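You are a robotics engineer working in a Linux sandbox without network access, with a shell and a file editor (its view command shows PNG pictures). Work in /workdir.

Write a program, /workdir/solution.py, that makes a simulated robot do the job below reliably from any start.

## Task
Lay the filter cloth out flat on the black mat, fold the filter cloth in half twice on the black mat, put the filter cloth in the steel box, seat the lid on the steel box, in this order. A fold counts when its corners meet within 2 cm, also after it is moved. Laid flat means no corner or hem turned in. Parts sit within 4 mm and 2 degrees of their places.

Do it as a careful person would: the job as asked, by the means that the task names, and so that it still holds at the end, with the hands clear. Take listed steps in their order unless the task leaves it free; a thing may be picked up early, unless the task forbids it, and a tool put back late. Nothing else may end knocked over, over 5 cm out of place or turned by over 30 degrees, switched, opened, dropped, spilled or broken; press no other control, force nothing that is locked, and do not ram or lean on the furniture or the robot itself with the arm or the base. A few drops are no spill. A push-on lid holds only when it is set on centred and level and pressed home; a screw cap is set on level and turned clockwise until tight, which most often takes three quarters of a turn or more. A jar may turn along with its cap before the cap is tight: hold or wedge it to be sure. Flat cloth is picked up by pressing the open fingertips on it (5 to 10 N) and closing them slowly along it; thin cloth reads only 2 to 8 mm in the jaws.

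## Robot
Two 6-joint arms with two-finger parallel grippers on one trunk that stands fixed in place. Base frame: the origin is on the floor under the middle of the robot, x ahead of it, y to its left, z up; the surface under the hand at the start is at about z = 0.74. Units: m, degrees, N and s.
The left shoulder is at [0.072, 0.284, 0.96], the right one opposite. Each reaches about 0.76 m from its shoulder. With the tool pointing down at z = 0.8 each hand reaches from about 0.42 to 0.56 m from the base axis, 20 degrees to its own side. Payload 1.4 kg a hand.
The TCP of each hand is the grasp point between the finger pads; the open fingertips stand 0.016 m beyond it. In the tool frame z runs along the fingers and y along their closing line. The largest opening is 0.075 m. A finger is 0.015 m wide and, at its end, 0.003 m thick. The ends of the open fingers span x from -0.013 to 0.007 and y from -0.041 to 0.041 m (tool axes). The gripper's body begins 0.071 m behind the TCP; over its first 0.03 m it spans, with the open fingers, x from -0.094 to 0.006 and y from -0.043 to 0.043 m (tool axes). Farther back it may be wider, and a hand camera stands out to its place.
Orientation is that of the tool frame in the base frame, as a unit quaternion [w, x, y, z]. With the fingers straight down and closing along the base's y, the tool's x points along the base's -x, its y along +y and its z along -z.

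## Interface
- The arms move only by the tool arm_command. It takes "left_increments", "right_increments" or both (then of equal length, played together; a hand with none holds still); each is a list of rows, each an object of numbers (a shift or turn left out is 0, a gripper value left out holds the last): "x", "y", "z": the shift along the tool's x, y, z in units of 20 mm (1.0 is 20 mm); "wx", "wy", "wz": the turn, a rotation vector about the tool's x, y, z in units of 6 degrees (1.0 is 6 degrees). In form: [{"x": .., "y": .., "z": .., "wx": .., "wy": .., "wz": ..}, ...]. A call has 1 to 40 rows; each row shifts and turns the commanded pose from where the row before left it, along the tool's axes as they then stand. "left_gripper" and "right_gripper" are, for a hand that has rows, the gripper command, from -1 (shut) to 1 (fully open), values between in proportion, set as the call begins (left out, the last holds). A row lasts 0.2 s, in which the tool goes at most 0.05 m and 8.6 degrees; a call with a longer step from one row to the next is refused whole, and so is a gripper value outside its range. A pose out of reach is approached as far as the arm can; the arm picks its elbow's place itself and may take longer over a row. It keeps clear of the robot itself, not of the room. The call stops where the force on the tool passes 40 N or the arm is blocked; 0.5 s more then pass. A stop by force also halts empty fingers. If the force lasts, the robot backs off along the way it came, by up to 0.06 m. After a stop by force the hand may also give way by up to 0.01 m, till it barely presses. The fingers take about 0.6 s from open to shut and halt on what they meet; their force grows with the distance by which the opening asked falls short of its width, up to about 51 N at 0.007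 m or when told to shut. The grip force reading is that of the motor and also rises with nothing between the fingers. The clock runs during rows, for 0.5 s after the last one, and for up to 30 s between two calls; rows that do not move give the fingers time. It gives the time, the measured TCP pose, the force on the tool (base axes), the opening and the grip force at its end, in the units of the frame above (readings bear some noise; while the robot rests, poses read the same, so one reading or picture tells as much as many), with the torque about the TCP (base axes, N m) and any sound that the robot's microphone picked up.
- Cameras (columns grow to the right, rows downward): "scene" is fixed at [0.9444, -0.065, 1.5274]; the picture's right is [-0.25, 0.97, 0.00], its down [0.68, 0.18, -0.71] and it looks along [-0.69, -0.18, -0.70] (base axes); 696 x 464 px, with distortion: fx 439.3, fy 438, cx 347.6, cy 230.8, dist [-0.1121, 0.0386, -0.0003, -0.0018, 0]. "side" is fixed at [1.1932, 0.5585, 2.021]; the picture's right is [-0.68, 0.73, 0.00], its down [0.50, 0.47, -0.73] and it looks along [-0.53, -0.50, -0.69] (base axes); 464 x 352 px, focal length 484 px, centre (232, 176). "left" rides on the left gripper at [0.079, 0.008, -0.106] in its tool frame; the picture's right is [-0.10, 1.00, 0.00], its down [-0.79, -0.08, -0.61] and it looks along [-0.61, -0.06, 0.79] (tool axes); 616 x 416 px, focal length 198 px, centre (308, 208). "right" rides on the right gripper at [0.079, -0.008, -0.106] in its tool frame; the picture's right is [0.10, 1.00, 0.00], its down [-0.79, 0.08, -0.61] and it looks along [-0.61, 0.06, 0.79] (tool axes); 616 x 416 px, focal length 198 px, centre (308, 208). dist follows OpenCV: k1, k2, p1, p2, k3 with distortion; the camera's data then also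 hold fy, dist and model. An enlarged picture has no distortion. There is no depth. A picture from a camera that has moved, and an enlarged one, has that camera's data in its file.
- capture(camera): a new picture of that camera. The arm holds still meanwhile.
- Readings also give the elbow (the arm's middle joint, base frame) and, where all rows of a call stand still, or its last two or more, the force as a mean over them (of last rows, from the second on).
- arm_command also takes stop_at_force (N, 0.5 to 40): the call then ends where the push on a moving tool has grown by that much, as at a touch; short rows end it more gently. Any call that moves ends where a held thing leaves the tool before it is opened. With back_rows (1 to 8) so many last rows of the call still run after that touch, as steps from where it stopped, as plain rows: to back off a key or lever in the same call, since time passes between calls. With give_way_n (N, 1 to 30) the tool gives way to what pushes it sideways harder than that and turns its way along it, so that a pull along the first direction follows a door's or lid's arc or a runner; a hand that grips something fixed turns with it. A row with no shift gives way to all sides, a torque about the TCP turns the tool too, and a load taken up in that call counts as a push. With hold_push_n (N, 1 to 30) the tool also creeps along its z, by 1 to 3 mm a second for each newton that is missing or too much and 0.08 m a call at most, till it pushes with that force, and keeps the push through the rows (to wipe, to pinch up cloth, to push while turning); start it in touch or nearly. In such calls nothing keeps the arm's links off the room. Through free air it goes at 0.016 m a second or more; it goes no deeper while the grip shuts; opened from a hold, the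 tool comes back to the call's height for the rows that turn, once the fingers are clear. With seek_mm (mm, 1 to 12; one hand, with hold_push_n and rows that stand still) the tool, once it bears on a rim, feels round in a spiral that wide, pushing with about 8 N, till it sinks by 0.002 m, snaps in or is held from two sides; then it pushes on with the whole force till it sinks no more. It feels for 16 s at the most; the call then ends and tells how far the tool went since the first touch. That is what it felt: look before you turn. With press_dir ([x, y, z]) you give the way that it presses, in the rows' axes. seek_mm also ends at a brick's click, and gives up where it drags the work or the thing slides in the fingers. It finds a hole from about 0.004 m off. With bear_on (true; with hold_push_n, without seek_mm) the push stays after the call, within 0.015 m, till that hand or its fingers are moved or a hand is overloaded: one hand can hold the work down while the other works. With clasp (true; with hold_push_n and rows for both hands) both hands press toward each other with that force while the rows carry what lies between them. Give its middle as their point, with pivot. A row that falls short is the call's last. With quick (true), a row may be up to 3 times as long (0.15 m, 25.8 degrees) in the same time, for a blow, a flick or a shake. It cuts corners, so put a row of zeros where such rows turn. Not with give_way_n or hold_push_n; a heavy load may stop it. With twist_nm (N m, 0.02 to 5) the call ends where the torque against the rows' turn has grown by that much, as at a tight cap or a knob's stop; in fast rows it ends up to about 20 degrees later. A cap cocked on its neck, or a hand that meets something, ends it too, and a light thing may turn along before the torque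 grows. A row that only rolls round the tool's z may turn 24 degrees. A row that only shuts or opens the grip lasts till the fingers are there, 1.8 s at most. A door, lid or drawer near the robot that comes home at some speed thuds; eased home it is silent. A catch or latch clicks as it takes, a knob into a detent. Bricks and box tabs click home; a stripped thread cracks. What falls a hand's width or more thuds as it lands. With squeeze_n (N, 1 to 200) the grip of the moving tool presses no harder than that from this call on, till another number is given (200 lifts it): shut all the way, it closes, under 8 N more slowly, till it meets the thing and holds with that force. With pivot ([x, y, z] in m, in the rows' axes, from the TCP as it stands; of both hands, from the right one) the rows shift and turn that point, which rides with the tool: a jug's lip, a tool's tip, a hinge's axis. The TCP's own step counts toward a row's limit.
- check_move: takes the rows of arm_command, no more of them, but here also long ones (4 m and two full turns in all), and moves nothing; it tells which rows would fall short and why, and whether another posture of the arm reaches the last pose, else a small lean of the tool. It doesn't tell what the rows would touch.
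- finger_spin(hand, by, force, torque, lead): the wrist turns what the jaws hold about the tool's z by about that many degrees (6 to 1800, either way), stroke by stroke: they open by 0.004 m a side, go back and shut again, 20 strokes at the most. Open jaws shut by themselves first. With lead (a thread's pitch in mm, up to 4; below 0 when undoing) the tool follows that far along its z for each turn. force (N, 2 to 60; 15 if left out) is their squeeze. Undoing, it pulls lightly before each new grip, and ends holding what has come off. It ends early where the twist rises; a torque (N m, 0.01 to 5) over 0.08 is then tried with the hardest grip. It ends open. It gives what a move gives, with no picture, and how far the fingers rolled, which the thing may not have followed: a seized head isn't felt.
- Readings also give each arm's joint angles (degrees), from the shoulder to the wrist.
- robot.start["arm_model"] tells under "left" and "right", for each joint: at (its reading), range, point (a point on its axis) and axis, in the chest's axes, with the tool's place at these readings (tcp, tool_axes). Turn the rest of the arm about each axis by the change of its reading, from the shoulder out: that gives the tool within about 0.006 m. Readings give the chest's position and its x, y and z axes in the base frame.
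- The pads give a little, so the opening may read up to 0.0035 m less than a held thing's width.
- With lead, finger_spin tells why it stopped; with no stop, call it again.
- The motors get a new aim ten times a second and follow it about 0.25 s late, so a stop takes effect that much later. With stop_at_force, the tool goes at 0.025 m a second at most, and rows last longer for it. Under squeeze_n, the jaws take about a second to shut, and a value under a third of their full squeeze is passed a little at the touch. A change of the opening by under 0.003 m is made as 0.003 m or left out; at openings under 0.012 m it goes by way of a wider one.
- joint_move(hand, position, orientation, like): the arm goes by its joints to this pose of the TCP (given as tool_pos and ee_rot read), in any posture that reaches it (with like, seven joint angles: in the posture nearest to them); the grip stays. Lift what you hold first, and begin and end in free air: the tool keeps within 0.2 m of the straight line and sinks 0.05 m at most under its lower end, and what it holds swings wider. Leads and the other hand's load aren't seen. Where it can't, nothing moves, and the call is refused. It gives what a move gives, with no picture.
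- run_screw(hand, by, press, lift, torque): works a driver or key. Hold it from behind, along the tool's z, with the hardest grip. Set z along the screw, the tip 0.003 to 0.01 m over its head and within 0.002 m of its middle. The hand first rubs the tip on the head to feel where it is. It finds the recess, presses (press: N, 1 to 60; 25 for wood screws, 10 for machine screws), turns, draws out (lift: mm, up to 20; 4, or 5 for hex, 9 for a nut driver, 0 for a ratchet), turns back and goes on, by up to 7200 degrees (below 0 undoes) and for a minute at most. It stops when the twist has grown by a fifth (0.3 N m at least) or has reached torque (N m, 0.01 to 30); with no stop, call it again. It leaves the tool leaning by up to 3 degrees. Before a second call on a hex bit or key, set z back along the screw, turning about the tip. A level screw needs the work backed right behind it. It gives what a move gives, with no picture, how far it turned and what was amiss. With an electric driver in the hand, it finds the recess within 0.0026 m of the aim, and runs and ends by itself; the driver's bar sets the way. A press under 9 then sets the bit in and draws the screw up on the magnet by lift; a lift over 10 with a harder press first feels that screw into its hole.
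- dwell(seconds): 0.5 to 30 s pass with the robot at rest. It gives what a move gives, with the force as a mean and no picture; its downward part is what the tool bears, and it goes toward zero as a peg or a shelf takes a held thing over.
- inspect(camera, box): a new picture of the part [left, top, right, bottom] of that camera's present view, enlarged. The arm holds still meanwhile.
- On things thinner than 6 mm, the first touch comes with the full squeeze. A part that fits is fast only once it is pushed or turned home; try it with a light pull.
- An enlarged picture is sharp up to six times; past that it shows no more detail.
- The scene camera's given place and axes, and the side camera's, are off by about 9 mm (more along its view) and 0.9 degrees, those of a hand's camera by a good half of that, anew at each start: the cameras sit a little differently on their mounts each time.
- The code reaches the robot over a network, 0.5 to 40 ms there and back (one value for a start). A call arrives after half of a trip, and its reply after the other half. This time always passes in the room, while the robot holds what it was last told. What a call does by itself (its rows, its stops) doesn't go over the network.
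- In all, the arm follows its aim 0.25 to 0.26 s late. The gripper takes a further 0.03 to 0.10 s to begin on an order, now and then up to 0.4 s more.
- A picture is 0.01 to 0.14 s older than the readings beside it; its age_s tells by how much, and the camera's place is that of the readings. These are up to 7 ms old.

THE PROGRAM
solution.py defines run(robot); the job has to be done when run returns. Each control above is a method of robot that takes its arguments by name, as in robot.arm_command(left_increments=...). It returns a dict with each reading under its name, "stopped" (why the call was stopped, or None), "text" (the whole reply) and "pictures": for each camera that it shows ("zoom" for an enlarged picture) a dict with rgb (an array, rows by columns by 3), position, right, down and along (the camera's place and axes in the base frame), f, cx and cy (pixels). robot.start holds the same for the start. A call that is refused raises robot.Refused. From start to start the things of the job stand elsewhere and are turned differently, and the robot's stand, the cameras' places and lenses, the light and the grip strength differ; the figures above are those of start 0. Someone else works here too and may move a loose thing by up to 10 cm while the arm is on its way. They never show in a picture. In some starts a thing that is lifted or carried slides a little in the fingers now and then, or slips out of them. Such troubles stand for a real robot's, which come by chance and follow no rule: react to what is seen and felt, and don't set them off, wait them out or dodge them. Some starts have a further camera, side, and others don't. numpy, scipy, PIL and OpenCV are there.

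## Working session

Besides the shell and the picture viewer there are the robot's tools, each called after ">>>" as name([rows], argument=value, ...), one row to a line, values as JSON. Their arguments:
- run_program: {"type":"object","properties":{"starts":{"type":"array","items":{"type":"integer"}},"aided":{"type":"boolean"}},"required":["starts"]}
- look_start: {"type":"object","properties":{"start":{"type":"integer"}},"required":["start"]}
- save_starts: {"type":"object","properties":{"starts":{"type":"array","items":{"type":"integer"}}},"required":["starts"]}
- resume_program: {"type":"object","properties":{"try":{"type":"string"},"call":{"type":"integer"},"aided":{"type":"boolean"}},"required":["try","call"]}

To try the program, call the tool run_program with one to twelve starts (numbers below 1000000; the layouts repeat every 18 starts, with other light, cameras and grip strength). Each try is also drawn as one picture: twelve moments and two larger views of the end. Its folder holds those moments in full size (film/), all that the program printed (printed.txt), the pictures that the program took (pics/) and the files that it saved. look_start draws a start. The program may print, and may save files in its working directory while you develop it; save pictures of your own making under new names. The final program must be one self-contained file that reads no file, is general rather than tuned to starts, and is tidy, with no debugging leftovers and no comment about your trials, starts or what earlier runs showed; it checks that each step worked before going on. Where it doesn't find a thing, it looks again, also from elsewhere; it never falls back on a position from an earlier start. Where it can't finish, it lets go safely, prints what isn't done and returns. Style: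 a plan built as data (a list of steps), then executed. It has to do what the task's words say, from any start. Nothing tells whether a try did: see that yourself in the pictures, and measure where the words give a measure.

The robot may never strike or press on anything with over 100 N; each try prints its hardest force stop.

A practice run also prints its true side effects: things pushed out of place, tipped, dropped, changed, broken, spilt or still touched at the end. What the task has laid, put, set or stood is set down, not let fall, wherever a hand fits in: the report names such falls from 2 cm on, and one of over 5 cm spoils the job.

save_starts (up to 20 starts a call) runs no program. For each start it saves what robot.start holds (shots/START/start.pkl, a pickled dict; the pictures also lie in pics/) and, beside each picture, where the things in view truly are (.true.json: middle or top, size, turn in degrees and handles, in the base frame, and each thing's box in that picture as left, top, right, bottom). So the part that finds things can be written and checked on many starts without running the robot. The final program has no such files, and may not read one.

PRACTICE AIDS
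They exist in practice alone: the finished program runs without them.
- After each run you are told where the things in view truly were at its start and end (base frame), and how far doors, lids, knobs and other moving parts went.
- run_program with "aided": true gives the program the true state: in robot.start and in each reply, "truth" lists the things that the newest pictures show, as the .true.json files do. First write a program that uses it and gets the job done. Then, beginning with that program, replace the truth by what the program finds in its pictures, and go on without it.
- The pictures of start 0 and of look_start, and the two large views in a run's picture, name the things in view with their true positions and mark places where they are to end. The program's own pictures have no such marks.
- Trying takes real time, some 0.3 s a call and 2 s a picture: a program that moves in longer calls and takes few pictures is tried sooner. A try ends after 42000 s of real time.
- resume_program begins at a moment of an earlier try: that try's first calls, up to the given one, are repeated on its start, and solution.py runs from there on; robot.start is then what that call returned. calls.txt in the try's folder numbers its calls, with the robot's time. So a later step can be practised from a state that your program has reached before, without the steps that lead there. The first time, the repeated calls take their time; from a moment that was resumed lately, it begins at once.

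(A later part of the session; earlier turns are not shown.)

```bash
cd /workdir && cat src/d_motion.py
```

```text
# ---------------------------------------------------------------- motion

JOINT_SIGNS = {'left': np.array([-1, 1, 1, 1, 1, 1]), 'right': np.array([1, 1, 1, 1, -1, -1])}
JOINT_STIFFNESS = np.array([80., 80, 80, 10, 10, 10])
JOINT_EASE = np.array([1, 1, 1, 0.5, 0.3, 0.3])
OPEN = 0.075
ROW_TIME = 0.2
GRIPPER_BALLS = np.array([[-0.044, 0, -0.12, 0.04], [-0.066, 0, -0.085, 0.045], [-0.022, 0, -0.085, 0.045],
                          [0.04, 0, -0.105, 0.014], [0.085, 0, -0.112, 0.021], [-0.02, 0, -0.045, 0.032],
                          [-0.008, 0, -0.015, 0.02], [-0.003, 0, 0.005, 0.012]])
PLATE = np.array([[-0.09, -0.432, 0.795], [0.161, 0.432, 0.858]])
PLATE_MARGINS = np.array([0.017, 0.015, 0.017, 0.017, 0.034, 0.035, 0.015, 0.016, 0.038, 0.038, 0.048])
ARM_GAP = 0.02


def grip_axes(facing, tilt=0.0, tilt_heading=None):
    """Tool axes with the camera looking along facing, and the fingers tilted toward tilt_heading."""
    toward = facing if tilt_heading is None else tilt_heading
    return turn(-tilt * np.r_[left_of(direction(toward)), 0]) @ about_z(facing) @ FINGERS_DOWN


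def gap_between(balls, others):
    return (norm(balls[:, None, :3] - others[:, :3], axis=2) - balls[:, 3:] - others[:, 3]).min()


def tip_jacobian(q):
    def tip(angles):
        tcp, axes = chain(angles)[3:]
        return tcp + axes @ TCP_TO_TIP
    return np.array([(tip(q + 1e-4 * e) - tip(q)) / 1e-4 for e in np.eye(6)]).T


class Hand:
    """One arm, addressed by the true pose of the point between its fingertips."""

    def __init__(self, name, survey, start, obstacles):
        self.name, self.survey, self.obstacles = name, survey, obstacles
        self.read(start)
        self.aim = self.q.copy()
        self.goal = self.q.copy()
        self.load, self.support, self.burden = np.zeros(6), np.zeros(6), 0.0
        self.opening, self.astray = OPEN, False

    def read(self, reply):
        angles = np.array(reply[self.name + '_joint angles'])[[0, 1, 3, 4, 5, 6]]
        self.q = rad(angles - [0, 0, 0, 0, 90, 0]) * JOINT_SIGNS[self.name]
        self.width = reply[self.name + '_grip_width']
        self.force = self.survey.stand()[1] @ reply[self.name + '_wrist_force']

    @property
    def foot(self):
        return self.survey.foot_pose(self.name)[0]

    def pose(self, q=None):
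        tcp, axes = self.survey.tool_pose(self.name, self.q if q is None else q)
        return tcp + axes @ TCP_TO_TIP, axes

    @property
    def tip(self):
        return self.pose()[0]

    def joints(self, tip, axes):
        return self.survey.joints_for(self.name, tip - axes @ TCP_TO_TIP, axes)

    def crowding(self, q):
        """How far each part of the hand intrudes on the room kept round the robot, the table and the things on it."""
        balls = self.balls(q)[-11:]
        shift, swing = self.survey.stand()
        centres = (balls[:, :3] - shift) @ swing
        gaps = [norm(centres - np.clip(centres, *PLATE), axis=1) - balls[:, 3] - PLATE_MARGINS,
                norm(balls[3:, :2] - self.foot[:2], axis=1) - balls[3:, 3] - 0.07,
                balls[:-3, 2] - balls[:-3, 3] - MAT_Z - 0.015]
        gaps += [thing.gaps(balls[:-2]) - 0.013 for thing in self.obstacles.values()]
        return np.maximum(-np.concatenate(gaps), 0)

    def can_take(self, q, intrusion=0.0):
        return joint_room(q) > rad(2) and self.crowding(q).max() <= intrusion

    def reach(self, tip, axes, guess=None, hinge=None):
        """Joint angles that put the fingertips there, the axes turned as little as need be, and that about the hinge."""
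        def misfit(q):
            place, actual = self.pose(q)
            error = turn_vector(actual @ axes.T)
            error = error if hinge is None else error - 0.7 * (error @ hinge) * hinge
            return np.r_[(place - tip) / 0.0005, error / rad(10), self.crowding(q) / 0.001]

        low, high = JOINT_LOW + rad(2), JOINT_HIGH - rad(2)
        q = self.joints(tip, axes)
        guess = q if guess is None else guess
        if self.can_take(q) and abs(q[5] - guess[5]) < np.pi:
            return q
        return least_squares(misfit, np.clip(guess, low + 0.01, high - 0.01), bounds=(low, high), ftol=1e-3,
                             max_nfev=60).x

    def shifted(self, q, tip):
        """Joint angles near these that bring the fingertips to this place nearby."""
        for _ in range(3):
            slopes = self.survey.foot_pose(self.name)[1] @ tip_jacobian(q) * JOINT_EASE
            step = slopes.T @ np.linalg.solve(slopes @ slopes.T + 1e-4 * np.eye(3), tip - self.pose(q)[0])
            q = np.clip(q + JOINT_EASE * step, JOINT_LOW - rad(2), JOINT_HIGH + rad(2))
        return q

    def outward(self, xy):
        return heading(np.asarray(xy)[:2] - self.foot[:2])

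    def balls(self, q=None):
        """Balls (x, y, z, radius) that cover the arm; the last eight are the hand."""
        q = (self.q if q is None else q) + self.survey.x[self.survey.part[self.name]][:6]
        elbow, joint, wrist, tcp, axes = chain(q)
        motor = wrist + 0.055 * np.cross(about_z(q[0])[:, 1], unit(joint - wrist))
        centres = np.vstack([np.linspace(0 * elbow, elbow, 6), np.linspace(elbow, joint, 6), wrist, motor,
                             tcp + GRIPPER_BALLS[:, :3] @ axes.T])
        foot, lean = self.survey.foot_pose(self.name)
        return np.c_[foot + centres @ lean.T, np.r_[np.full(14, 0.042), GRIPPER_BALLS[:, 3]]]

    def fingers(self, q, opening):
        """Balls that cover the fingers at this opening."""
        tip, axes = self.pose(q)
        return np.array([np.r_[tip + axes @ [x, side * (opening / 2 + y), z], radius] for side in (1, -1)
                         for x, y, z, radius in ((0, 0, -0.006, 0.008), (-0.004, 0.002, -0.024, 0.012),
                                                 (-0.01, 0.004, -0.045, 0.018))])

    def bearing(self, force, q=None):
        """The joint offsets with which the fingertips exert this force."""
        return tip_jacobian(self.q if q is None else q).T @ (self.survey.stand()[1].T @ force) / JOINT_STIFFNESS

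    def aims_along(self, path, load):
        """Joint aims that make the sticking joints follow the path, bear the hand's burden and end with this load."""
        usual = stiction(self.q)
        lead = np.clip(self.aim - self.q - self.load - self.support, -1.8 * usual, 1.8 * usual)
        ways = first_ways = np.sign(lead)
        surplus = np.maximum(np.abs(lead) - usual, -rad(0.15)) * (np.abs(lead) > 0.6 * usual) * (not self.load.any())
        driven, last, aims = np.zeros(6, bool), self.q, []
        for k, q in enumerate(path):
            moves, presses = np.abs(q - last) > rad(0.1), np.abs(load) > 0.5 * usual
            ways = np.where(presses, np.sign(load), np.where(moves, np.sign(q - last), ways))
            driven, last = driven | moves | presses, np.where(moves, q, last)
            kept = (ways == first_ways) * (np.abs(q - self.q) < rad(15)) * ~presses
            lead = lead + driven * np.clip(ways * (stiction(q) + kept * surplus) - lead, -rad(1.6), rad(1.6))
            share = min((k + 1) / max(len(path) - 1, 1), 1)
            self.support = self.bearing(self.burden * UP, q) if self.burden else np.zeros(6)
            aims.append(q + lead + self.support + self.load + share * (load - self.load))
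        return aims


def row_between(before, after):
    """The row that leads from one set of joint angles to another."""
    (tcp, axes), (next_tcp, next_axes) = chain(before)[3:], chain(after)[3:]
    numbers = np.r_[axes.T @ (next_tcp - tcp) / 0.02, turn_vector(axes.T @ next_axes) / rad(6)]
    return dict(zip(('x', 'y', 'z', 'wx', 'wy', 'wz'), numbers.tolist()))


def row_length(before, after):
    """That row's share of the longest step allowed."""
    numbers = list(row_between(before, after).values())
    return max(norm(numbers[:3]) * 0.02 / 0.049, norm(numbers[3:]) * 6 / 8.4)


def short_steps(before, after):
    """The way between two sets of joint angles for each hand, cut into steps that a row can make."""
    parts = int(np.ceil(max(row_length(a, b) for a, b in zip(before, after))))
    if parts <= 1:
        return [after]
    stops = np.linspace(before, after, parts + 1)
    return [step for a, b in zip(stops, stops[1:]) for step in short_steps(a, b)]


def paced(path):
    """The path (steps by hands by joints), slowed where it is fast and eased in and out."""
    lengths = np.array([max(max(row_length(a, b) for a, b in zip(before, after)), np.abs(after - before).max() / rad(13))
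                        for before, after in zip(path, path[1:])])
    gone = np.cumsum(lengths) - lengths / 2
    allowed = np.minimum(np.sqrt(0.04 + np.minimum(0.5 * gone, 0.22 * (lengths.sum() - gone))), 0.86)
    times = np.r_[0, np.cumsum(np.maximum(lengths / allowed, 1))]
    return interp1d(times, path, axis=0)(np.linspace(0, times[-1], int(np.ceil(times[-1] - 0.01)) + 1))


class Rig:
    """Both arms and all cameras."""

    def __init__(self, robot, survey):
        self.robot, self.survey, self.obstacles, self.time = robot, survey, {}, 0.0
        self.left, self.right = self.hands = [Hand(name, survey, robot.start, self.obstacles) for name in HANDS]

    def other(self, hand):
        return self.right if hand is self.left else self.left

    def hidden(self, view):
        """Where the robot may stand between the camera and the table."""
        mask = np.uint8(~view.clear_of_gripper())
        shift, swing = self.survey.stand()
        plate = np.array([[x, y, z] for x in np.linspace(*PLATE[:, 0], 3) for y in np.linspace(*PLATE[:, 1], 9)
                          for z in PLATE[:, 2]]) @ swing.T + shift
        plate = plate[(plate - view.place) @ view.axes[:, 2] > 0.05]
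        if len(plate):
            cv2.fillConvexPoly(mask, cv2.convexHull(np.int32(view.project(plate))), 1)
        for hand in self.hands:
            for ball in hand.balls()[:0 if hand.name == view.camera else None]:
                depth = (ball[:3] - view.place) @ view.axes[:, 2]
                if depth > 0.1:
                    radius = (ball[3] + 0.022) * view.focal[0] * norm(ball[:3] - view.place) / depth ** 2
                    cv2.circle(mask, tuple(int(n) for n in view.project(ball[:3])), int(radius), 1, -1)
        return mask > 0

    def read(self, reply):
        for hand in self.hands:
            hand.read(reply)
        self.time = reply['time_s']
        return reply

    def anchor(self, hand):
        """Make the pose where the hand is its commanded pose, which is unknown after a row fell short."""
        q = hand.q.copy()
        tcp, axes = chain(q)[3:]
        angles = np.degrees(q * JOINT_SIGNS[hand.name]) + [0, 0, 0, 0, 90, 0]
        with suppress(self.robot.Refused):
            self.read(self.robot.joint_move(hand=hand.name, position=(self.survey.foot[hand.name] + tcp).tolist(),
                                            orientation=np.roll(Rotation.from_matrix(axes).as_quat(), 1).tolist(),
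                                            like=np.insert(angles, 2, 0).tolist()))
            hand.aim, hand.astray = q, False
        note('anchor', hand.name, not hand.astray)

    def command(self, steps, **arguments):
        """One call that leads the hands' aims through these steps; its reply, and the number of rows that ran."""
        for hand, aims in steps.items():
            arguments[hand.name + '_increments'] = [row_between(a, b) for a, b in zip([hand.aim] + aims, aims)]
        reply = self.read(self.robot.arm_command(**arguments))
        short = dict(re.findall(r'(\w+) hand out of reach.*?row (\d+)', reply['text'])) if len(steps) == 2 else {}
        count = min([len(aims)] + [int(row) for row in short.values()])
        for hand, aims in steps.items():
            hand.aim, hand.astray = aims[count - 1], hand.astray or hand.name in short
            if reply['stopped']:
                hand.aim, hand.goal, hand.astray = hand.q.copy(), hand.q.copy(), False
                hand.load, hand.support = np.zeros(6), np.zeros(6)
            adrift = hand.opening > 0 and np.abs(hand.aim - hand.q - hand.load).max() > rad(4)
            if (hand.astray or adrift) and hand.tip[2] > MAT_Z + 0.025:
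                self.anchor(hand)
        return reply, count

    def set_jaws(self, openings):
        for hand, opening in openings.items():
            hand.opening = opening
        return {hand.name + '_gripper': float(2 * opening / OPEN - 1) for hand, opening in openings.items()}

    def play(self, paths, openings=None, loads=None, **options):
        """Run joint paths of equal length; False if the robot stopped short of their end."""
        hands, aims = list(paths), []
        path = paced(np.stack([[hand.q] + list(paths[hand]) for hand in hands], 1))
        for k, hand in enumerate(hands):
            load = (loads or {}).get(hand, np.zeros(6))
            aims.append(hand.aims_along(list(path[1:, k]) + [path[-1, k]], load))
            hand.goal, hand.load = path[-1, k], load
        steps = [np.array([hand.aim for hand in hands])]
        for step in np.stack(aims, 1):
            steps += short_steps(steps[-1], step)
        steps, jaws, setbacks = steps[1:], self.set_jaws(openings or {}), 0
        while steps:
            chunk = (short_steps(np.array([hand.aim for hand in hands]), steps[0]) + steps[1:])
            reply, count = self.command({hand: [step[k] for step in chunk[:40]] for k, hand in enumerate(hands)},
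                                        **jaws, **options)
            setbacks += count < len(chunk[:40])
            if reply['stopped'] or 'meet the other arm' in reply['text'] or setbacks > 3:
                return False
            steps, jaws = chunk[count:], {}
        return True

    def skirt(self, before, after, depth=3):
        """The step from one set of joint angles to the next, with more stops where it would cut close by something."""
        middle = {hand: (before[hand] + q) / 2 for hand, q in after.items()}
        cutting = [hand for hand, q in middle.items() if hand.crowding(q).max() > 0.007]
        if not cutting or not depth:
            return [after]
        for hand in cutting:
            place = (hand.pose(before[hand])[0] + hand.pose(after[hand])[0]) / 2
            middle[hand] = hand.reach(place, hand.pose(middle[hand])[1], middle[hand])
        if any(hand.crowding(middle[hand]).max() > 0.007 for hand in cutting):
            return [after]
        return self.skirt(before, middle, depth - 1) + self.skirt(middle, after, depth - 1)

    def trace(self, routes, speed, rows=1, arcs=False):
        """Joint paths that lead the fingertips in step through lists of joint angles, straight or round the shoulder."""
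        steps = [{hand: hand.q for hand in routes}]
        stops = {hand: [(hand.pose(q)[0], q) for q in [hand.q] + route] for hand, route in routes.items()}
        for k in range(len(next(iter(routes.values())))):
            legs = {hand: stop[k] + stop[k + 1] for hand, stop in stops.items()}
            count = max(max(norm(end - tip) / (speed * ROW_TIME), np.abs(end_q - q).max() / rad(12))
                        for tip, q, end, end_q in legs.values())
            for share in np.linspace(0, 1, max(int(np.ceil(count)), rows) + 1)[1:]:
                step = {}
                for hand, (tip, q, end, end_q) in legs.items():
                    place = tip + share * (end - tip)
                    if arcs:
                        radii = norm(np.array([tip, end])[:, :2] - hand.foot[:2], axis=1)
                        place[:2] = hand.foot[:2] + np.interp(share, [0, 1], radii) * direction(hand.outward(place))
                    step[hand] = hand.shifted(q + share * (end_q - q), place)
                    if share < 1 and hand.crowding(step[hand]).max() > 0.003:
                        step[hand] = hand.reach(place, hand.pose(step[hand])[1], step[hand])
                steps += self.skirt(steps[-1], step)
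        return {hand: [step[hand] for step in steps[1:]] for hand in routes}

    def line(self, routes, speed=0.2, rows=1, **extras):
        return self.play(self.trace(routes, speed, rows), **extras)

    def swing(self, goals, **extras):
        """Go to these joint angles by the shortest way."""
        count = int(max(np.abs(q - hand.q).max() / rad(12) for hand, q in goals.items())) + 2
        return self.play({hand: np.linspace(hand.q, q, count)[1:] for hand, q in goals.items()}, **extras)

    def travel(self, goals, **extras):
        """Go through free air to these joint angles, one hand waiting for the other where they would meet."""
        paths = self.trace({hand: [q] for hand, q in goals.items()}, 0.25, arcs=True)
        count = len(next(iter(paths.values())))
        balls = [[hand.balls(q) for q in [hand.q] + paths.get(hand, [hand.q] * count)] for hand in self.hands]

        def steps(wait):
            return np.clip(np.arange(count + abs(wait) + 1)[:, None] - np.maximum([wait, -wait], 0), 0, count)

        def gap(wait):
            return min(gap_between(balls[0][i], balls[1][j]) for i, j in steps(wait))

        wait = max((0, -count // 2, count // 2, -count, count), key=lambda wait: min(gap(wait), ARM_GAP))
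        went = self.play({hand: [([hand.q] + paths[hand])[k] for k in ks[1:]]
                          for hand, ks in zip(self.hands, steps(wait).T) if hand in goals}, **extras)
        return went or all(norm(hand.tip - hand.pose(q)[0]) < 0.035 for hand, q in goals.items())

    def settle(self, hands, within=0.003, tries=2):
        """Nudge the joints until the fingertips rest where they were last sent."""
        for _ in range(tries):
            astray = [hand for hand in hands if norm(hand.tip - hand.pose(hand.goal)[0]) > within]
            if astray:
                self.play({hand: [hand.goal] for hand in astray})

    def grip(self, openings, rows=2, **options):
        """Set the fingers' openings while the arms keep their aim."""
        self.command({hand: [hand.aim] * rows for hand in openings}, **self.set_jaws(openings), **options)

    def rest(self, seconds):
        self.read(self.robot.dwell(seconds=seconds))

    def look(self, camera):
        """A new picture; that of a hand camera is fitted to the mat."""
        for pause in (0, 1.0):
            if pause:
                self.rest(pause)
            view = self.survey.view(camera, self.robot.capture(camera=camera)['pictures'][camera])
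            view.registered = camera not in HANDS or self.survey.register(view)
            if view.registered:
                break
        view.hidden = self.hidden(view)
        return view

    def glance(self, hand):
        """A new picture of a hand's camera, placed by the arm's readings alone."""
        return self.survey.view(hand.name, self.robot.capture(camera=hand.name)['pictures'][hand.name])

    def zoom(self, view, points, margin=0.0):
        """An enlarged picture, from where the view was taken, of the part round these points."""
        spots = np.array([point + margin * np.array([x, y, 0]) for point in points for x in (-1, 1) for y in (-1, 1)])
        pixels, size = view.project(spots), np.array(view.rgb.shape[1::-1])
        span = size * np.clip((np.ptp(pixels, axis=0) / size).max(), 1 / 6, 1)
        corner = np.clip((pixels.min(0) + pixels.max(0) - span) / 2, 0, size - span)
        box = [int(n) for n in np.r_[corner, corner + span]]
        close = self.survey.view(view.camera, self.robot.inspect(camera=view.camera, box=box)['pictures']['zoom'])
        close.place, close.axes = view.place, view.axes
        close.hidden = self.hidden(close)
        return close

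    def fixed_views(self, points, margin=0.0):
        """Enlarged pictures of these points from the cameras that stand in the room."""
        return [self.zoom(self.survey.view(*start), points, margin) for start in self.survey.fixed.items()]

    def close_views(self, hands, points, margin):
        """Enlarged pictures of these points from the cameras in the room and those of these hands."""
        return self.fixed_views(points, margin) + [self.zoom(self.look(hand.name), points, margin) for hand in hands]
```

```bash
cd /workdir && python3 dev/an60.py $(ls runs | grep -E '^03[678]') 2>/dev/null | grep -v ' F1 ' | cut -c1-150
```

```text
## 036_start73 flat z [ 1 10 -1  1] nbS hem 1 dD 15  [29, 1] 
     LEFT 225 0.09 False
  235 253s  F2  == area   out [ 111  103 -105 -109] lat [ 117  106 -116 -107] z [ 2 12 18 16] D 318 xy 317
## 036_start73 flat z [1 1 6 4] nbW hem -1 dD 4  [0, 1] 
## 036_start75 flat z [1 3 1 1] nbS hem 1 dD -2  [64, 1] 
## 036_start76 flat z [7 7 5 1] nbS hem 1 dD 1  [17, 1] 
  357 374s  F2  == area   out [-5 -4 10 -1] lat [ 3 -3  5 -5] z [4 4 0 8] D 16 xy 16
     LEFT 370 0.13 False
  374 397s  BOX snap 0    out [-2  0 -1  3] lat [ 3 -4  4 -4] z [273 280 278 288] D 17 xy 9
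  385 408s  BOX == area   out [-3 -7  8  2] lat [ 8 -1  2 -9] z [3 8 3 3] D 18 xy 18
  404 429s  LID == area   out [-3 -7  8  2] lat [ 8 -1  2 -9] z [3 8 3 3] D 18 xy 18
  447 465s  LID == area   out [-3 -6  7  2] lat [ 8 -1  2 -9] z [3 8 3 3] D 17 xy 17
## 036_start80 flat z [13  3  1  1] nbS hem -1 dD -9  [-33, -1] 
  379 401s  F2  == area   out [-2 -2 10 -6] lat [ 2 -4  5 -3] z [ 1  2 10 19] D 20 xy 18
     LEFT 392 0.37 True
  402 429s  BOX == area   out [-26  -4  18  12] lat [  4   1   4 -10] z [1 1 2 4] D 44 xy 44
## 036_start84 flat z [1 7 8 1] nbS hem -1 dD 1  [-9, -1] 
  302 320s  F2  == area   out [-2 -4  8 -2] lat [ 6 -4  6 -8] z [2 4 2 7] D 18 xy 17
     LEFT 315 0.11 False
  319 345s  BOX snap 0    out [-1  0  0  1] lat [  7  -1   4 -10] z [276 281 281 285] D 19 xy 17
  330 355s  BOX == area   out [ 1 -7  7 -1] lat [ 13  -2   4 -15] z [5 9 7 6] D 28 xy 28
  375 393s  LID == area   out [ 1 -7  6  0] lat [ 13  -2   4 -15] z [5 9 7 6] D 28 xy 28
## 036_start85 flat z [3 4 1 1] nbS hem -1 dD -1  [-15, -1] 
## 036_start88 flat z [1 7 4 5] nbS hem 1 dD 4  [1, 1] 
  289 327s  F2  == area   out [-2 -2 10 -5] lat [12 -4  0 -8] z [1 3 3 6] D 21 xy 21
     LEFT 302 0.09 False
  306 350s  BOX snap 0    out [-5 -1  0  5] lat [ 11  -5   6 -12] z [272 282 287 300] D 37 xy 25
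  317 361s  BOX == area   out [ 1 -7  9 -3] lat [ 7 -4  4 -6] z [ 3 11  3 14] D 20 xy 18
  357 395s  LID == area   out [ 1 -7  9 -4] lat [ 7 -4  4 -6] z [ 3 11  3 14] D 20 xy 18
  407 439s  LID == area   out [ 1 -7  9 -3] lat [ 7 -4  4 -6] z [ 3 11  4 14] D 19 xy 18
## 037_start100 flat z [ 7  1  1 12] nbS hem -1 dD 2  [1, -1] 
  234 264s  F2  == area   out [ 113  112 -115 -110] lat [ 120  115 -117 -117] z [1 2 1 1] D 329 xy 329
  244 275s  F2  == area   out [ 113  112 -115 -110] lat [ 120  115 -117 -117] z [1 2 1 1] D 329 xy 329
  282 315s  F2  == area   out [ 0  0  9 -9] lat [ -6 -12  12   6] z [ 1  2 10 10] D 28 xy 26
  340 384s  BOX == area   out [-21  -8  19  10] lat [-3 -7 12 -3] z [ 1  1 15 13] D 45 xy 43
## 037_start102 flat z [6 7 1 1] nbS hem -1 dD 14  [-25, -1] 
  329 361s  F2  == area   out [ 3 -2  5 -6] lat [ 6 -4  2 -4] z [ 1  5 12 12] D 17 xy 13
     LEFT 342 0.11 False
  346 385s  BOX snap 0    out [-2 -2  3  2] lat [ 7 -2 -1 -4] z [268 269 282 282] D 18 xy 12
  357 396s  BOX == area   out [-1 -2  6 -3] lat [ 5 -1  1 -5] z [10  9 18 19] D 14 xy 11
  398 431s  LID == area   out [-1 -2  6 -3] lat [ 5 -1  1 -5] z [10  9 18 19] D 14 xy 11
## 037_start103 flat z [1 1 1 1] nbW hem 1 dD 6  [-6, -1] 
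  208 226s  F2  == area   out [-3 -1  7 -3] lat [11 -2 -3 -6] z [1 2 7 8] D 18 xy 17
  225 249s  BOX snap 0    out [-2 -2  0  4] lat [ 13   0  -1 -13] z [264 270 275 291] D 38 xy 27
  236 260s  BOX == area   out [-4 -2  3  2] lat [ 14   3  -6 -11] z [ 3 11 11 20] D 31 xy 26
  255 279s  LID == area   out [-4 -2  3  2] lat [ 14   3  -6 -11] z [ 3 11 11 20] D 31 xy 26
  301 321s  LID == area   out [-4 -2  3  2] lat [ 14   3  -6 -11] z [ 3 11 11 20] D 31 xy 26
  351 367s  LID == area   out [-4 -2  3  2] lat [ 14   3  -6 -11] z [ 3 11 11 20] D 31 xy 26
  406 414s  LID == area   out [-3 -2  3  2] lat [ 14   3  -5 -12] z [ 3 11 12 20] D 32 xy 27
## 037_start107 flat z [ 5 20  1  9] nbS hem -1 dD 9  [-43, -1] 
     LEFT 333 0.09 False
  349 387s  F2  == area   out [-1 -2  9 -6] lat [ -4 -14  13   5] z [ 1  8  9 11] D 30 xy 30
  401 448s  BOX == area   out [-20 -11  19  12] lat [ -1 -12  10   3] z [1 1 5 7] D 41 xy 40
## 037_start116 flat z [ 7  4 10  1] nbW hem 1 dD 12  [-69, -1] 
     LEFT 351 0.10 False
  367 356s  F2  == area   out [ 2  6  1 -9] lat [ 5 -1 -4  0] z [ 7  9 18 18] D 17 xy 15
  384 380s  BOX snap 0    out [-1 -2  0  3] lat [ 7  0  0 -7] z [273 273 276 292] D 24 xy 14
  395 391s  BOX == area   out [-2 -2  2  2] lat [ 11   5  -6 -10] z [14 16 14 28] D 25 xy 21
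  437 428s  LID == area   out [-2 -2  2  2] lat [ 11   5  -6 -10] z [14 15 14 28] D 25 xy 21
## 037_start95 flat z [8 5 2 1] nbS hem 1 dD 12  [11, 1] 
  331 390s  F2  == area   out [  7   6   5 -17] lat [10 -2  0 -7] z [ 3  1 12 15] D 32 xy 29
  348 414s  BOX snap 0    out [-2 -4  7 -2] lat [11 -2 -4 -4] z [271 268 295 280] D 30 xy 18
  359 425s  BOX == area   out [-3 -9 18 -6] lat [ 8 -2  0 -6] z [ 8  3  7 20] D 27 xy 27
  404 464s  LID == area   out [-3 -9 18 -6] lat [ 8 -2  0 -6] z [ 8  3  7 20] D 27 xy 27
## 037_start97 flat z [1 6 4 1] nbS hem -1 dD 2  [-12, -1] 
  400 447s  F2  == area   out [ 2  2  4 -7] lat [11 -7  4 -8] z [2 5 5 7] D 22 xy 22
## 037_start98 flat z [5 1 4 1] nbW hem 1 dD 16  [-23, -1] 
  205 233s  F2  == area   out [-4  5  3 -4] lat [ 5 -1  4 -8] z [10 12 21 18] D 15 xy 13
     LEFT 218 0.12 False
  222 257s  BOX snap 0    out [ 5 -3 -3  0] lat [  5   1   5 -11] z [274 280 280 295] D 27 xy 17
  233 268s  BOX == area   out [-5 -2  2  5] lat [  4   2   4 -10] z [3 5 3 9] D 18 xy 17
  274 304s  LID == area   out [-4 -2  1  5] lat [  5   2   3 -10] z [3 5 3 9] D 18 xy 17
## 038_start111 flat z [ 6 13  1  1] nbW hem 1 dD 3  [-8, -1] 
  335 382s  F2  == area   out [ 1  1 -3  1] lat [ -8 -10  16   2] z [ 6 11 11 12] D 26 xy 26
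     LEFT 348 0.10 False
  352 406s  BOX snap 0    out [-4 -2  1  5] lat [-13 -12  14  11] z [280 284 289 309] D 39 xy 27
  363 418s  BOX == area   out [-4 -1 -4  9] lat [-10  -6  12   4] z [ 3  9 19 28] D 32 xy 23
  406 456s  LID == area   out [-4 -2 -4  9] lat [-11  -6  12   5] z [ 3  9 19 28] D 32 xy 23
## 038_start112 flat z [ 9  1  2 17] nbS hem 1 dD 8  [-5, 1] 
  255 281s  F2  == area   out [ 1 -2 10 -9] lat [-5 -4  6  3] z [ 1  3 -1 17] D 27 xy 20
     LEFT 268 0.33 True
  278 307s  BOX == area   out [ -5 -14  14   5] lat [ 0 -4  8 -4] z [ 1  2 -1 16] D 31 xy 30
## 038_start113 flat z [ 1  1 11  3] nbW hem -1 dD 15  [15, 1] 
  232 271s  F2  == area   out [-6 -7 11  2] lat [ 1  1 -2  1] z [1 3 1 9] D 18 xy 18
     LEFT 245 0.12 False
  249 295s  BOX snap 0    out [-2 -1 -5  8] lat [-3  3 -6  6] z [280 284 271 308] D 41 xy 18
  260 306s  BOX == area   out [-5 -7  6  6] lat [ 0  7 -3 -3] z [ 3  5  3 12] D 18 xy 16
  304 346s  LID == area   out [-5 -7  6  6] lat [ 0  7 -3 -3] z [ 3  5  3 12] D 18 xy 16
## 038_start115 flat z [8 8 8 1] nbW hem -1 dD -0  [19, 1] 
  247 276s  F2  == area   out [ 0  2 -2  0] lat [-5 -2  0  7] z [ 3  6 14  7] D 13 xy 13
     LEFT 260 0.13 False
  264 300s  BOX snap 0    out [-4 -3  0  8] lat [-5 -2 -1  7] z [274 278 285 298] D 29 xy 17
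  275 311s  BOX == area   out [-2 -1 -1  4] lat [-4  4  2 -2] z [ 3  3 13 13] D 13 xy 8
  315 346s  LID == area   out [-2 -1 -1  4] lat [-4  3  2 -2] z [ 3  3 13 13] D 12 xy 7
## 038_start117 flat z [ 1 11  1  3] nbS hem -1 dD 2  [-18, -1] 
  349 375s  F2  == area   out [  5   3   4 -11] lat [-17 -19  22  14] z [ 3 11  7 15] D 41 xy 40
## 038_start120 flat z [1 4 1 7] nbW hem -1 dD 8  [42, 1] 
  318 346s  F2  == area   out [ 0  2  0 -2] lat [-2 -3  2  3] z [ 1  3 16 12] D 16 xy 7
     LEFT 331 0.10 False
  335 371s  BOX snap 0    out [-4 -4  3  5] lat [-2 -2  1  3] z [260 264 283 296] D 37 xy 10
  346 382s  BOX == area   out [-11   3   3   6] lat [ 1 -1 -1  1] z [ 3  3 22 27] D 29 xy 17
  390 420s  LID == area   out [-11   3   3   5] lat [ 1 -1 -1  1] z [ 3  3 22 27] D 29 xy 17
## 038_start122 flat z [ 3 16 10  1] nbW hem 1 dD -1  [-65, -1] 
  366 370s  F2  == area   out [ 0 -5  5  1] lat [-5  3 -1  3] z [ 1 10  8 16] D 17 xy 11
  383 394s  BOX snap 0    out [-5  0  0  5] lat [-3  2 -1  2] z [266 282 282 300] D 36 xy 12
  394 405s  BOX == area   out [-11   3   4   4] lat [ 2  7 -5 -5] z [ 3  8  3 11] D 19 xy 17
  439 443s  LID == area   out [-11   3   4   4] lat [ 2  7 -5 -5] z [ 3  8  3 11] D 19 xy 17
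## 038_start124 flat z [3 8 1 5] nbS hem 1 dD 1  [-6, 1] 
  259 292s  F2  == area   out [-3 -7 14 -4] lat [-11 -14  15  10] z [ 6  7 -1  6] D 36 xy 35
```

```bash
cd /workdir && cat src/f_cloth_vision.py; cat dev/sh2.py; cat dev/load.py; sed -n 1,80p dev/harness.py
```

```text
# ---------------------------------------------------------------- seeing the cloth

TABLE_GRID = Grid((-0.30, -0.47), (0.37, 0.50), 0.001)


def disc(radius):
    return cv2.getStructuringElement(cv2.MORPH_ELLIPSE, (2 * radius + 1,) * 2)


def largest_patch(mask):
    """The outline of the mask's largest patch as (row, column) cells, and the patch with its holes filled."""
    outlines = cv2.findContours(np.uint8(mask), cv2.RETR_EXTERNAL, cv2.CHAIN_APPROX_NONE)[0]
    filled = np.zeros(mask.shape, np.uint8)
    if not outlines:
        return np.zeros((0, 2)), filled > 0
    outline = max(outlines, key=cv2.contourArea)
    return outline[:, 0, ::-1], cv2.drawContours(filled, [outline], 0, 1, -1) > 0


def table_pixels(view):
    """Where the view shows the table top or what lies on it."""
    rows, columns = view.rgb.shape[:2]
    pixels = np.stack(np.meshgrid(np.arange(2, columns, 4), np.arange(2, rows, 4)), -1)
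    xy = view.on_plane(pixels)[..., :2]
    on_table = (xy @ SIDE_NORMALS[:, :2].T < TABLE_SIDES + [-0.005, 0.03, 0.03, 0]).all(-1)
    return cv2.resize(np.uint8(on_table), (columns, rows), interpolation=cv2.INTER_NEAREST) > 0


def cloth_pixels(view):
    """Where the view shows the cloth: bright, and of a hue that no blend of wood and grey has."""
    logs = np.log(cv2.GaussianBlur(view.rgb.astype(np.float32), (0, 0), 2.0) + 4)
    tint = logs[..., :2] - logs[..., 1:] - view.white
    hue, light = tint[..., 1] - 1.47 * tint[..., 0], view.logs[..., 1]
    usable = table_pixels(view) & (view.rgb[..., 2] < 246)
    plain = usable & (hue < 0.055)
    if plain.sum() > 2000:
        hue = hue - np.median(hue[plain])
    hued = usable & (hue > 0.045) & (tint[..., 1] > 0.08) & ((view.rgb[..., 0] < 248) | (tint[..., 1] < 0.25))
    sure = cv2.erode(np.uint8(hued), disc(4)) > 0
    if sure.sum() < 30:
        return np.zeros(light.shape, bool)
    level = np.percentile(light[sure], 60)
    dark = plain & (light < level - 0.5) & view.grey() & ~view.hidden
    floor = np.median(light[dark]) + 0.2 if dark.sum() > 2000 else level - 0.7
    core = cv2.morphologyEx(np.uint8(hued & (light > floor)), cv2.MORPH_OPEN, disc(2))
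    rim = ((cv2.dilate(core, disc(3)) > 0) & (light > np.maximum(cv2.dilate(light, disc(3)) - 0.42, floor))
           & (view.tint()[..., 0] < 0.14) & (tint[..., 1] > 0.09))
    mask = np.uint8(rim | (cv2.erode(core, disc(3)) > 0))
    return cv2.medianBlur(cv2.morphologyEx(mask, cv2.MORPH_CLOSE, disc(2)), 3) > 0


class Outline:
    """The cloth's outline on the mat's plane, as points a millimetre apart, counter-clockwise."""

    def __init__(self, mask):
        cells, self.mask = largest_patch(mask)
        self.area = self.mask.sum() * TABLE_GRID.step ** 2
        self.points = np.zeros((0, 2))
        if self.area > 5e-4:
            xy = gaussian_filter1d(TABLE_GRID.place(cells), 1.0, axis=0, mode='wrap')
            xy = xy if cv2.contourArea(np.float32(xy), True) > 0 else xy[::-1]
            along = np.r_[0, np.cumsum(norm(np.diff(xy, axis=0), axis=1))]
            self.points = np.stack([np.interp(np.arange(0, along[-1], 0.001), along, c) for c in xy.T], 1)
            self.middle = TABLE_GRID.place(np.argwhere(self.mask).mean(0))

    def peaks(self, arm, widest):
        """Where the outline, taken at this scale, turns left most sharply."""
        if len(self.points) < 4 * arm:
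            return []
        ahead, behind = (unit(np.roll(self.points, -k, 0) - self.points) for k in (arm, -arm))
        angles = np.arctan2((left_of(ahead) * behind).sum(1), (ahead * behind).sum(1)) % (2 * np.pi)
        return np.flatnonzero((angles == minimum_filter1d(angles, arm, mode='wrap')) & (angles < widest))

    def square_corner(self, index):
        """The corner that the sides round this point of the outline would make, were its tip not turned."""
        def fitted(wider, missing):
            rough = Corner(np.roll(self.points, -index, 0), 36 + 2 * wider, 80 + 2 * wider, 1.5 * missing)
            start = self.nearest(self.crossing(rough.xy, rough.inward))
            return Corner(np.roll(self.points, -start, 0), 27 + wider, 70 + wider, missing)

        corner = fitted(0, 0.02)
        if corner.doubt < 6 or len(self.points) < 900:
            return corner
        return min(corner, fitted(22, 0.04), key=lambda corner: corner.doubt)

    @cached_property
    def corners(self):
        """The pointed places of the outline, and the square corners whose tips stand up or are turned in."""
        pointed = [Corner(np.roll(self.points, -k, 0), 4, 32, 0.001) for k in self.peaks(22, rad(135))]
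        cropped = [self.square_corner(k) for k in self.peaks(55, rad(122))]
        corners = []
        for corner in sorted(pointed + [c for c in cropped if c.doubt < 7 and c.blunt > 0.003], key=lambda c: c.doubt):
            if all(norm(corner.xy - other.xy) > 0.03 for other in corners):
                corners.append(corner)
        return corners

    def nearest(self, xy):
        return int(norm(self.points - xy, axis=1).argmin())

    def crossing(self, xy, along):
        """The place nearest to xy where the outline crosses the line through it."""
        aside = np.abs((self.points - xy) @ left_of(along))
        return self.points[(norm(self.points - xy, axis=1) + 10 * aside).argmin()]

    def bulge(self, start, end, skip=0.0):
        """How far the outline strays from the straight line between two of its places, the shorter way round."""
        first, last = sorted((self.nearest(start), self.nearest(end)))
        arc = min(self.points[first:last + 1], np.vstack([self.points[last:], self.points[:first + 1]]), key=len)
        middle = np.minimum(norm(arc - start, axis=1), norm(arc - end, axis=1)) >= skip
        return np.abs((arc[middle] - start) @ left_of(unit(end - start))).max(initial=0)

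    def quad(self, ahead):
        """The outline's corners near-left, far-left, far-right and near-right, taking it for a rectangle."""
        if len(self.points) < 300:
            raise Failed('the cloth is not in view')
        ahead = direction(heading(ahead) + wrap(rad(cv2.minAreaRect(np.float32(self.points))[2]) - heading(ahead), np.pi / 2))
        return [self.square_corner((self.points @ (a * ahead + b * left_of(ahead))).argmax())
                for a, b in ((-1, 1), (1, 1), (1, -1), (-1, -1))]


class Corner:
    """A corner of an outline that starts there: where its sides meet, how much of its tip is missing, how sure it is."""

    def __init__(self, points, first, last, missing):
        sides, anchors, wobble = [], [], 0
        for stretch in (points[first:last], points[-first:-last:-1]):
            anchor, way = stretch.mean(0), np.linalg.svd(stretch - stretch.mean(0))[2][0]
            wobble = max(wobble, np.abs((stretch - anchor) @ left_of(way)).max())
            sides.append(way * np.sign(way @ (stretch[-1] - stretch[0])))
            anchors.append(anchor)
        steps = np.linalg.lstsq(np.transpose([sides[0], -sides[1]]), anchors[1] - anchors[0], rcond=None)[0]
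        crossing = anchors[0] + steps[0] * sides[0]
        self.inward = unit(sides[0] + sides[1])
        tip = min(np.vstack([points[:last], points[-last:]]), key=lambda xy: xy @ self.inward)
        self.blunt = max((tip - crossing) @ self.inward, 0)
        self.xy = tip if self.blunt == 0 else crossing if self.blunt < missing + 0.003 else points[0]
        self.handle = self.xy + max((points[0] - self.xy) @ self.inward - 0.012, 0) * self.inward
        self.angle = np.arccos(np.clip(sides[0] @ sides[1], -1, 1))
        self.doubt = (((self.angle - np.pi / 2) / rad(12)) ** 2 + (max(self.blunt - missing, 0) / 0.0015) ** 2
                      + (wobble / 0.0015) ** 2 + missing / 0.01)


def cloth_outline(views):
    """The outline of what some view shows as cloth and no view shows as bare."""
    cloth, bare = False, False
    for view in views:
        pixels, light = cloth_pixels(view), view.logs[..., 1]
        pale = ~pixels & ~view.wood() & (light > (np.median(light[pixels]) - 0.3 if pixels.any() else np.inf))
        unknown = view.hidden | (cv2.dilate(cv2.erode(np.uint8(pale), disc(2)), disc(4)) > 0)
        shown = cv2.morphologyEx(np.uint8(TABLE_GRID.draw(view, pixels, MAT_Z + 0.001) > 0.5), cv2.MORPH_CLOSE, disc(9))
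        filled, known = largest_patch(shown)[1], TABLE_GRID.draw(view, ~unknown, MAT_Z + 0.001) > 0.9
        cloth, bare = cloth | filled, bare | known & ~filled & (shown == 0)
    return Outline(cv2.morphologyEx(np.uint8(cloth & ~bare), cv2.MORPH_OPEN, disc(1)))


def printed_line(views, xy, along, stretch, height, reach):
    """The point abreast of xy on the line that is printed along this stretch from it; None if none shows."""
    across = np.arange(-reach - 0.006, reach + 0.006, 0.0005)
    spots = xy + np.linspace(*stretch, 17)[:, None, None] * along + across[:, None] * left_of(along)
    offsets = []
    for view in views:
        pixels = view.project(np.dstack([spots, np.full(spots.shape[:2], MAT_Z + height)]))
        if view.inside(pixels).all() and not view.sample(np.uint8(view.hidden), pixels).any():
            blue = gaussian_filter1d(view.sample(view.logs[..., 2] - view.logs[..., 0], pixels).mean(0), 2)
            dip = np.minimum(blue[:-24], blue[24:]) - blue[12:-12]
            offsets += [across[12 + dip.argmax()]] if dip.max() > 0.012 else []
    return xy + np.median(offsets) * left_of(along) if offsets else None
# sh2.py cols w run:n,a-b ... raw pictures from several runs (non-picture calls are skipped)
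exec(open('/workdir/dev/load.py').read())
cols,w=int(sys.argv[1]),int(sys.argv[2]); ims=[]; L={}
for a in sys.argv[3:]:
    run,ns=a.split(':'); G=L.setdefault(run,Log(run))
    for n in [k for p in ns.split(',') for k in range(int(p.split('-')[0]),int(p.split('-')[-1])+1)]:
        if not G.by[n]['reply'].get('pictures'): continue
        p=next(iter(G.by[n]['reply']['pictures'].values())); im=cv2.imdecode(np.frombuffer(p['rgb'],np.uint8),1)[:,:,::-1].copy()
        im=cv2.resize(im,(w,int(w*im.shape[0]/im.shape[1])),interpolation=cv2.INTER_AREA)[:int(w*.7)]
        cv2.putText(im,f"{run[4:]} {n} {G.by[n]['args']['camera']}",(4,16),0,.55,(0,255,255),2); ims.append(im)
sheet(ims,cols)
import sys,pickle,json,time,glob
for f in sorted(glob.glob('/workdir/src/[a-y]_*.py')): exec(compile(open(f).read(),f,'exec'))
np.set_printoptions(precision=3,suppress=True,linewidth=200)
class Log:
    """views of a logged run"""
    def __init__(s,name):
        s.D=pickle.load(open(f'/workdir/runs/{name}/log.pkl','rb')); s.log=s.D['log']; s.by={e['n']:e for e in s.log}
    def survey(s,n):
        k=min(k for k in s.D['states'] if k>=n); sv=Survey.__new__(Survey); sv.__dict__.update(pickle.loads(s.D['states'][k]['survey'])); sv.fixed={k:{**v,'rgb':np.zeros(v['rgb'],np.uint8)} for k,v in getattr(sv,'fixed',{}).items()}; return sv
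    def pics(s): return [(e['n'],e['name'],e['args']['camera']) for e in s.log if e['name'] in('capture','inspect')]
    def view(s,n,register=True):
        e=s.by[n]; cam=e['args']['camera']; p=dict(next(iter(e['reply']['pictures'].values())))
        p['rgb']=cv2.imdecode(np.frombuffer(p['rgb'],np.uint8),1)[:,:,::-1]
        sv=s.survey(n); v=sv.view(cam,p)
        if cam in HANDS and register:
            if e['name']=='capture': v.registered=sv.register(v)
            else:
                m=max(k for k,nm,c in s.pics() if k<n and nm=='capture' and c==cam); w=s.view(m); v.place,v.axes=w.place,w.axes
        v.hidden=s.rig(n,sv).hidden(v)
        return v
    def rig(s,n,sv=None):
        st=dict(s.D['start'])
        for e in s.log:
            if e['n']<=n: st.update({k:v for k,v in e['reply'].items() if k.startswith(('left_','right_'))})
        r=type('R',(),dict(start=st)); return Rig(r,sv or s.survey(n))
    def looks(s):
        'groups of pictures taken without a move between'
        out=[];cur=[]
        for e in s.log:
            if e['name'] in('capture','inspect'): cur.append(e['n'])
            elif cur: out.append(cur);cur=[]
        return out+([cur] if cur else [])
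    def rounds(s):
        return [ns for ns in s.looks() if s.by[ns[0]]['name']=='inspect' and s.by[ns[-1]]['name']=='capture' and len(ns)>=3]
    def corners(s,ns):
        T=next((t for t in map(s.truth,ns) if t),None); return None if T is None else s.to_mat(T['own_corners'])
    def truth(s,n,name='filter cloth'):
        T=s.by[n]['reply'].get('truth') or []; return next((t for t in T if t['name']==name),None)
    def to_mat(s,p):
        m=s.D['extra']['mat'] if s.D.get('extra') else next(t for t in s.D['start']['truth'] if t['name']=='black mat')
        return (np.array(p,float)-[m['top'][0],m['top'][1],0])@about_z(rad(m['yaw']+90))
def sheet(ims,cols,out='/workdir/dev/t.png',w=None):
    if w: ims=[cv2.resize(i,(w,int(round(w*i.shape[0]/i.shape[1]))),interpolation=cv2.INTER_AREA) for i in ims]
    H=max(i.shape[0] for i in ims); W=max(i.shape[1] for i in ims)
    ims=[np.pad(i,((0,H-i.shape[0]),(0,W-i.shape[1]),(0,0))) for i in ims]
    while len(ims)%cols: ims.append(np.zeros_like(ims[0]))
    cv2.imwrite(out,np.vstack([np.hstack(ims[k:k+cols]) for k in range(0,len(ims),cols)])[:,:,::-1])
def top(v,o=None,C=None,low=(-.26,-.24),high=(.24,.46),cs=True):
    g=TABLE_GRID; im=np.ascontiguousarray(g.draw(v,v.rgb,MAT_Z+.001).astype(np.uint8))
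    P=lambda p:tuple(int(round(k)) for k in g.cell(p)[::-1])
    if o is not None and len(o.points):
        cv2.polylines(im,[np.int32(np.round(g.cell(o.points)[:,::-1]))],True,(0,255,0),1)
        for c in (o.corners if cs else []):
            cv2.line(im,P(c.xy),P(c.xy+.02*c.inward),(0,255,255),1); cv2.putText(im,f'{c.doubt:.0f}',P(c.xy-.015*c.inward),0,.45,(255,255,0) if c.doubt<4 else (0,200,255))
    if C is not None:
        for i,p in enumerate(C): cv2.circle(im,P(p),4,(255,0,0),1)
    a,b=g.cell(low).astype(int),g.cell(high).astype(int)
    return np.ascontiguousarray(im[a[0]:b[0],a[1]:b[1]])


# ================= dev harness
import pickle, time, base64, zlib, builtins
np.set_printoptions(precision=3, suppress=True, linewidth=200)
def pack(sv):
    d = dict(sv.__dict__); d['fixed'] = {k: {**v, 'rgb': v['rgb'].shape} for k, v in d['fixed'].items()}
    return pickle.dumps(d)
def unpack(b):
    sv = Survey.__new__(Survey); sv.__dict__.update(pickle.loads(b))
    sv.fixed = {k: {**v, 'rgb': np.zeros(v['rgb'], np.uint8)} for k, v in sv.fixed.items()}
    return sv
class Spy:
    def __init__(s, robot, n=0):
        s.robot, s.start, s.Refused, s.n, s.log, s.rig, s.extra, s.truth, s.t = robot, robot.start, robot.Refused, n, [], None, None, robot.start.get('truth'), 0
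        s.states = {}
    def __getattr__(s, name):
        f = getattr(s.robot, name)
        def g(**k):
            if s.rig is not None:
                s.states[s.n] = dict(survey=pack(s.rig.survey), hands=[dict(aim=s.aims[i], goal=h.goal, load=s.loads[i], opening=h.opening) for i, h in enumerate(s.rig.hands)])
            r = f(**k); s.n += 1; s.t = r.get('time_s', s.t)
            if s.rig is not None: s.aims = [h.aim.copy() for h in s.rig.hands]; s.loads = [h.load.copy() for h in s.rig.hands]
            if r.get('truth'): s.truth = r['truth']
            s.log.append(dict(n=s.n, name=name, args=k, reply=dict(r), x=None if s.rig is None else s.rig.survey.x.copy(), aims=getattr(s, 'aims', None)))
            if name == 'arm_command':
                odd = [l for l in r['text'].split('\n') if not l.startswith(('left_', 'right_', 'chest', 'time_s', 'truth', 'stops so far')) and 'joints allow' not in l]
                if odd: note('!!', ' '.join(odd)[:130])
            return r
        return g
    def attach(s, rig):
        s.rig = rig; s.aims = [h.aim.copy() for h in rig.hands]; s.loads = [h.load.copy() for h in rig.hands]
    def thing(s, name):
        return next((t for t in s.truth if t['name'] == name), None)
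    def save(s):
        if s.rig is not None:
            s.states[s.n] = dict(survey=pack(s.rig.survey), hands=[dict(aim=h.aim, goal=h.goal, load=h.load, opening=h.opening) for h in s.rig.hands])
        for e in s.log:
            for p in e['reply'].get('pictures', {}).values():
                if not isinstance(p['rgb'], bytes): p['rgb'] = cv2.imencode('.jpg', p['rgb'][:, :, ::-1], [cv2.IMWRITE_JPEG_QUALITY, 91, cv2.IMWRITE_JPEG_SAMPLING_FACTOR, cv2.IMWRITE_JPEG_SAMPLING_FACTOR_444])[1].tobytes()
        pickle.dump(dict(log=s.log, states=s.states, start=s.start, extra=dict(mat=s.mat, more=s.extra)), open('log.pkl', 'wb'))
def dev_rig(robot):
    if RESUME is None:
        spy = Spy(robot); survey = start_survey(spy); rig = Rig(spy, survey); spy.attach(rig)
        spy.mat = spy.thing('black mat') if spy.truth else None
        return spy, rig, False
    R = pickle.loads(zlib.decompress(base64.b64decode(RESUME)))
    def off(r): return abs(r[2]['time_s'] - robot.start.get('time_s', r[2]['time_s'])) + norm(np.subtract(r[2]['right_tool_pos'], robot.start.get('right_tool_pos', r[2]['right_tool_pos'])))
    n, st, start = min(R, key=off)
    spy = Spy(robot, n); survey = unpack(st['survey'])
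    spy.start = {**start, **{k: v for k, v in robot.start.items()}, 'truth': start['truth']}; spy.mat = start.get('mat'); spy.truth = start['truth']
    rig = Rig(spy, survey)
    for h, d in zip(rig.hands, st['hands']): h.__dict__.update(d)
    spy.attach(rig)
    return spy, rig, True
def to_mat(spy, p):
    m = spy.mat; p = np.array(p, float)
    return (p - [m['top'][0], m['top'][1], 0]) @ about_z(rad(m['yaw'] + 90))
SPY = []
def note(*a):
    with open('notes.txt', 'a') as f: builtins.print(f'[{SPY[0].n} {SPY[0].t:.0f}s]' if SPY else '', *[(x * 1e3).round().astype(int).tolist() if isinstance(x, np.ndarray) else f'{x:.3f}' if isinstance(x, float) else x for x in a], file=f)
def say(spy, *a): note(*a)
def stage(tag, scoops=None, margin=None):
    spy = SPY[0]; rig = spy.rig; n0 = spy.n
    if scoops:
        if margin: rig.fixed_views([s.hand.tip for s in scoops], margin)
        elif spy.truth: [spy.inspect(camera=s.hand.name,box=[238,140,378,234]) for s in scoops]
    T = next((t for e in spy.log[::-1][:(spy.n - n0 if scoops else 7)] for t in e['reply'].get('truth') or [] if t['name'] == 'filter cloth'), None)
    if T is None: return note('==', tag, *[f'w{s.hand.width * 1e4:.0f}' for s in scoops or []])
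    C = to_mat(spy, T['own_corners'])
    if not scoops: return note('==', tag, 'open', T['lies_open'], 'top', T['top_z'], C - [0, 0, MAT_Z], 'D', np.sort([norm(C[i] - C[j]) for i in range(4) for j in range(i)]))
    if margin:
        a, b = [s.hand.tip for s in scoops]; u = unit(np.r_[(a - b)[:2], 0]); F = np.array([np.cross(u, UP), u, UP]).T; m = (a + b) / 2
        L = (C - [m[0], m[1], MAT_Z]) @ F
        return note('  ', tag, 'tips z', np.array([a[2], b[2]]) - MAT_Z, 'span', norm(a - b), 'w', [round(s.hand.width * 1e4) for s in scoops], 'corners(fwd,left,z)', L[np.lexsort((L[:, 0], L[:, 1] < 0))], 'D', np.sort([norm(C[i] - C[j]) for i in range(4) for j in range(i)]))
    out = []
    for s in scoops:
        t, A = s.hand.pose(); k = np.argsort(norm(C - t, axis=1))[:s.layers]
        out += [f'{s.hand.name[0]} w{s.hand.width * 1e4:.0f} z{(t[2] - MAT_Z) * 1e3:.0f} pinch {(s.pinch - s.xy) @ s.inward * 1e3:.0f} tool', (C[k] - t) @ A]
    note('  ', tag, *out)
```

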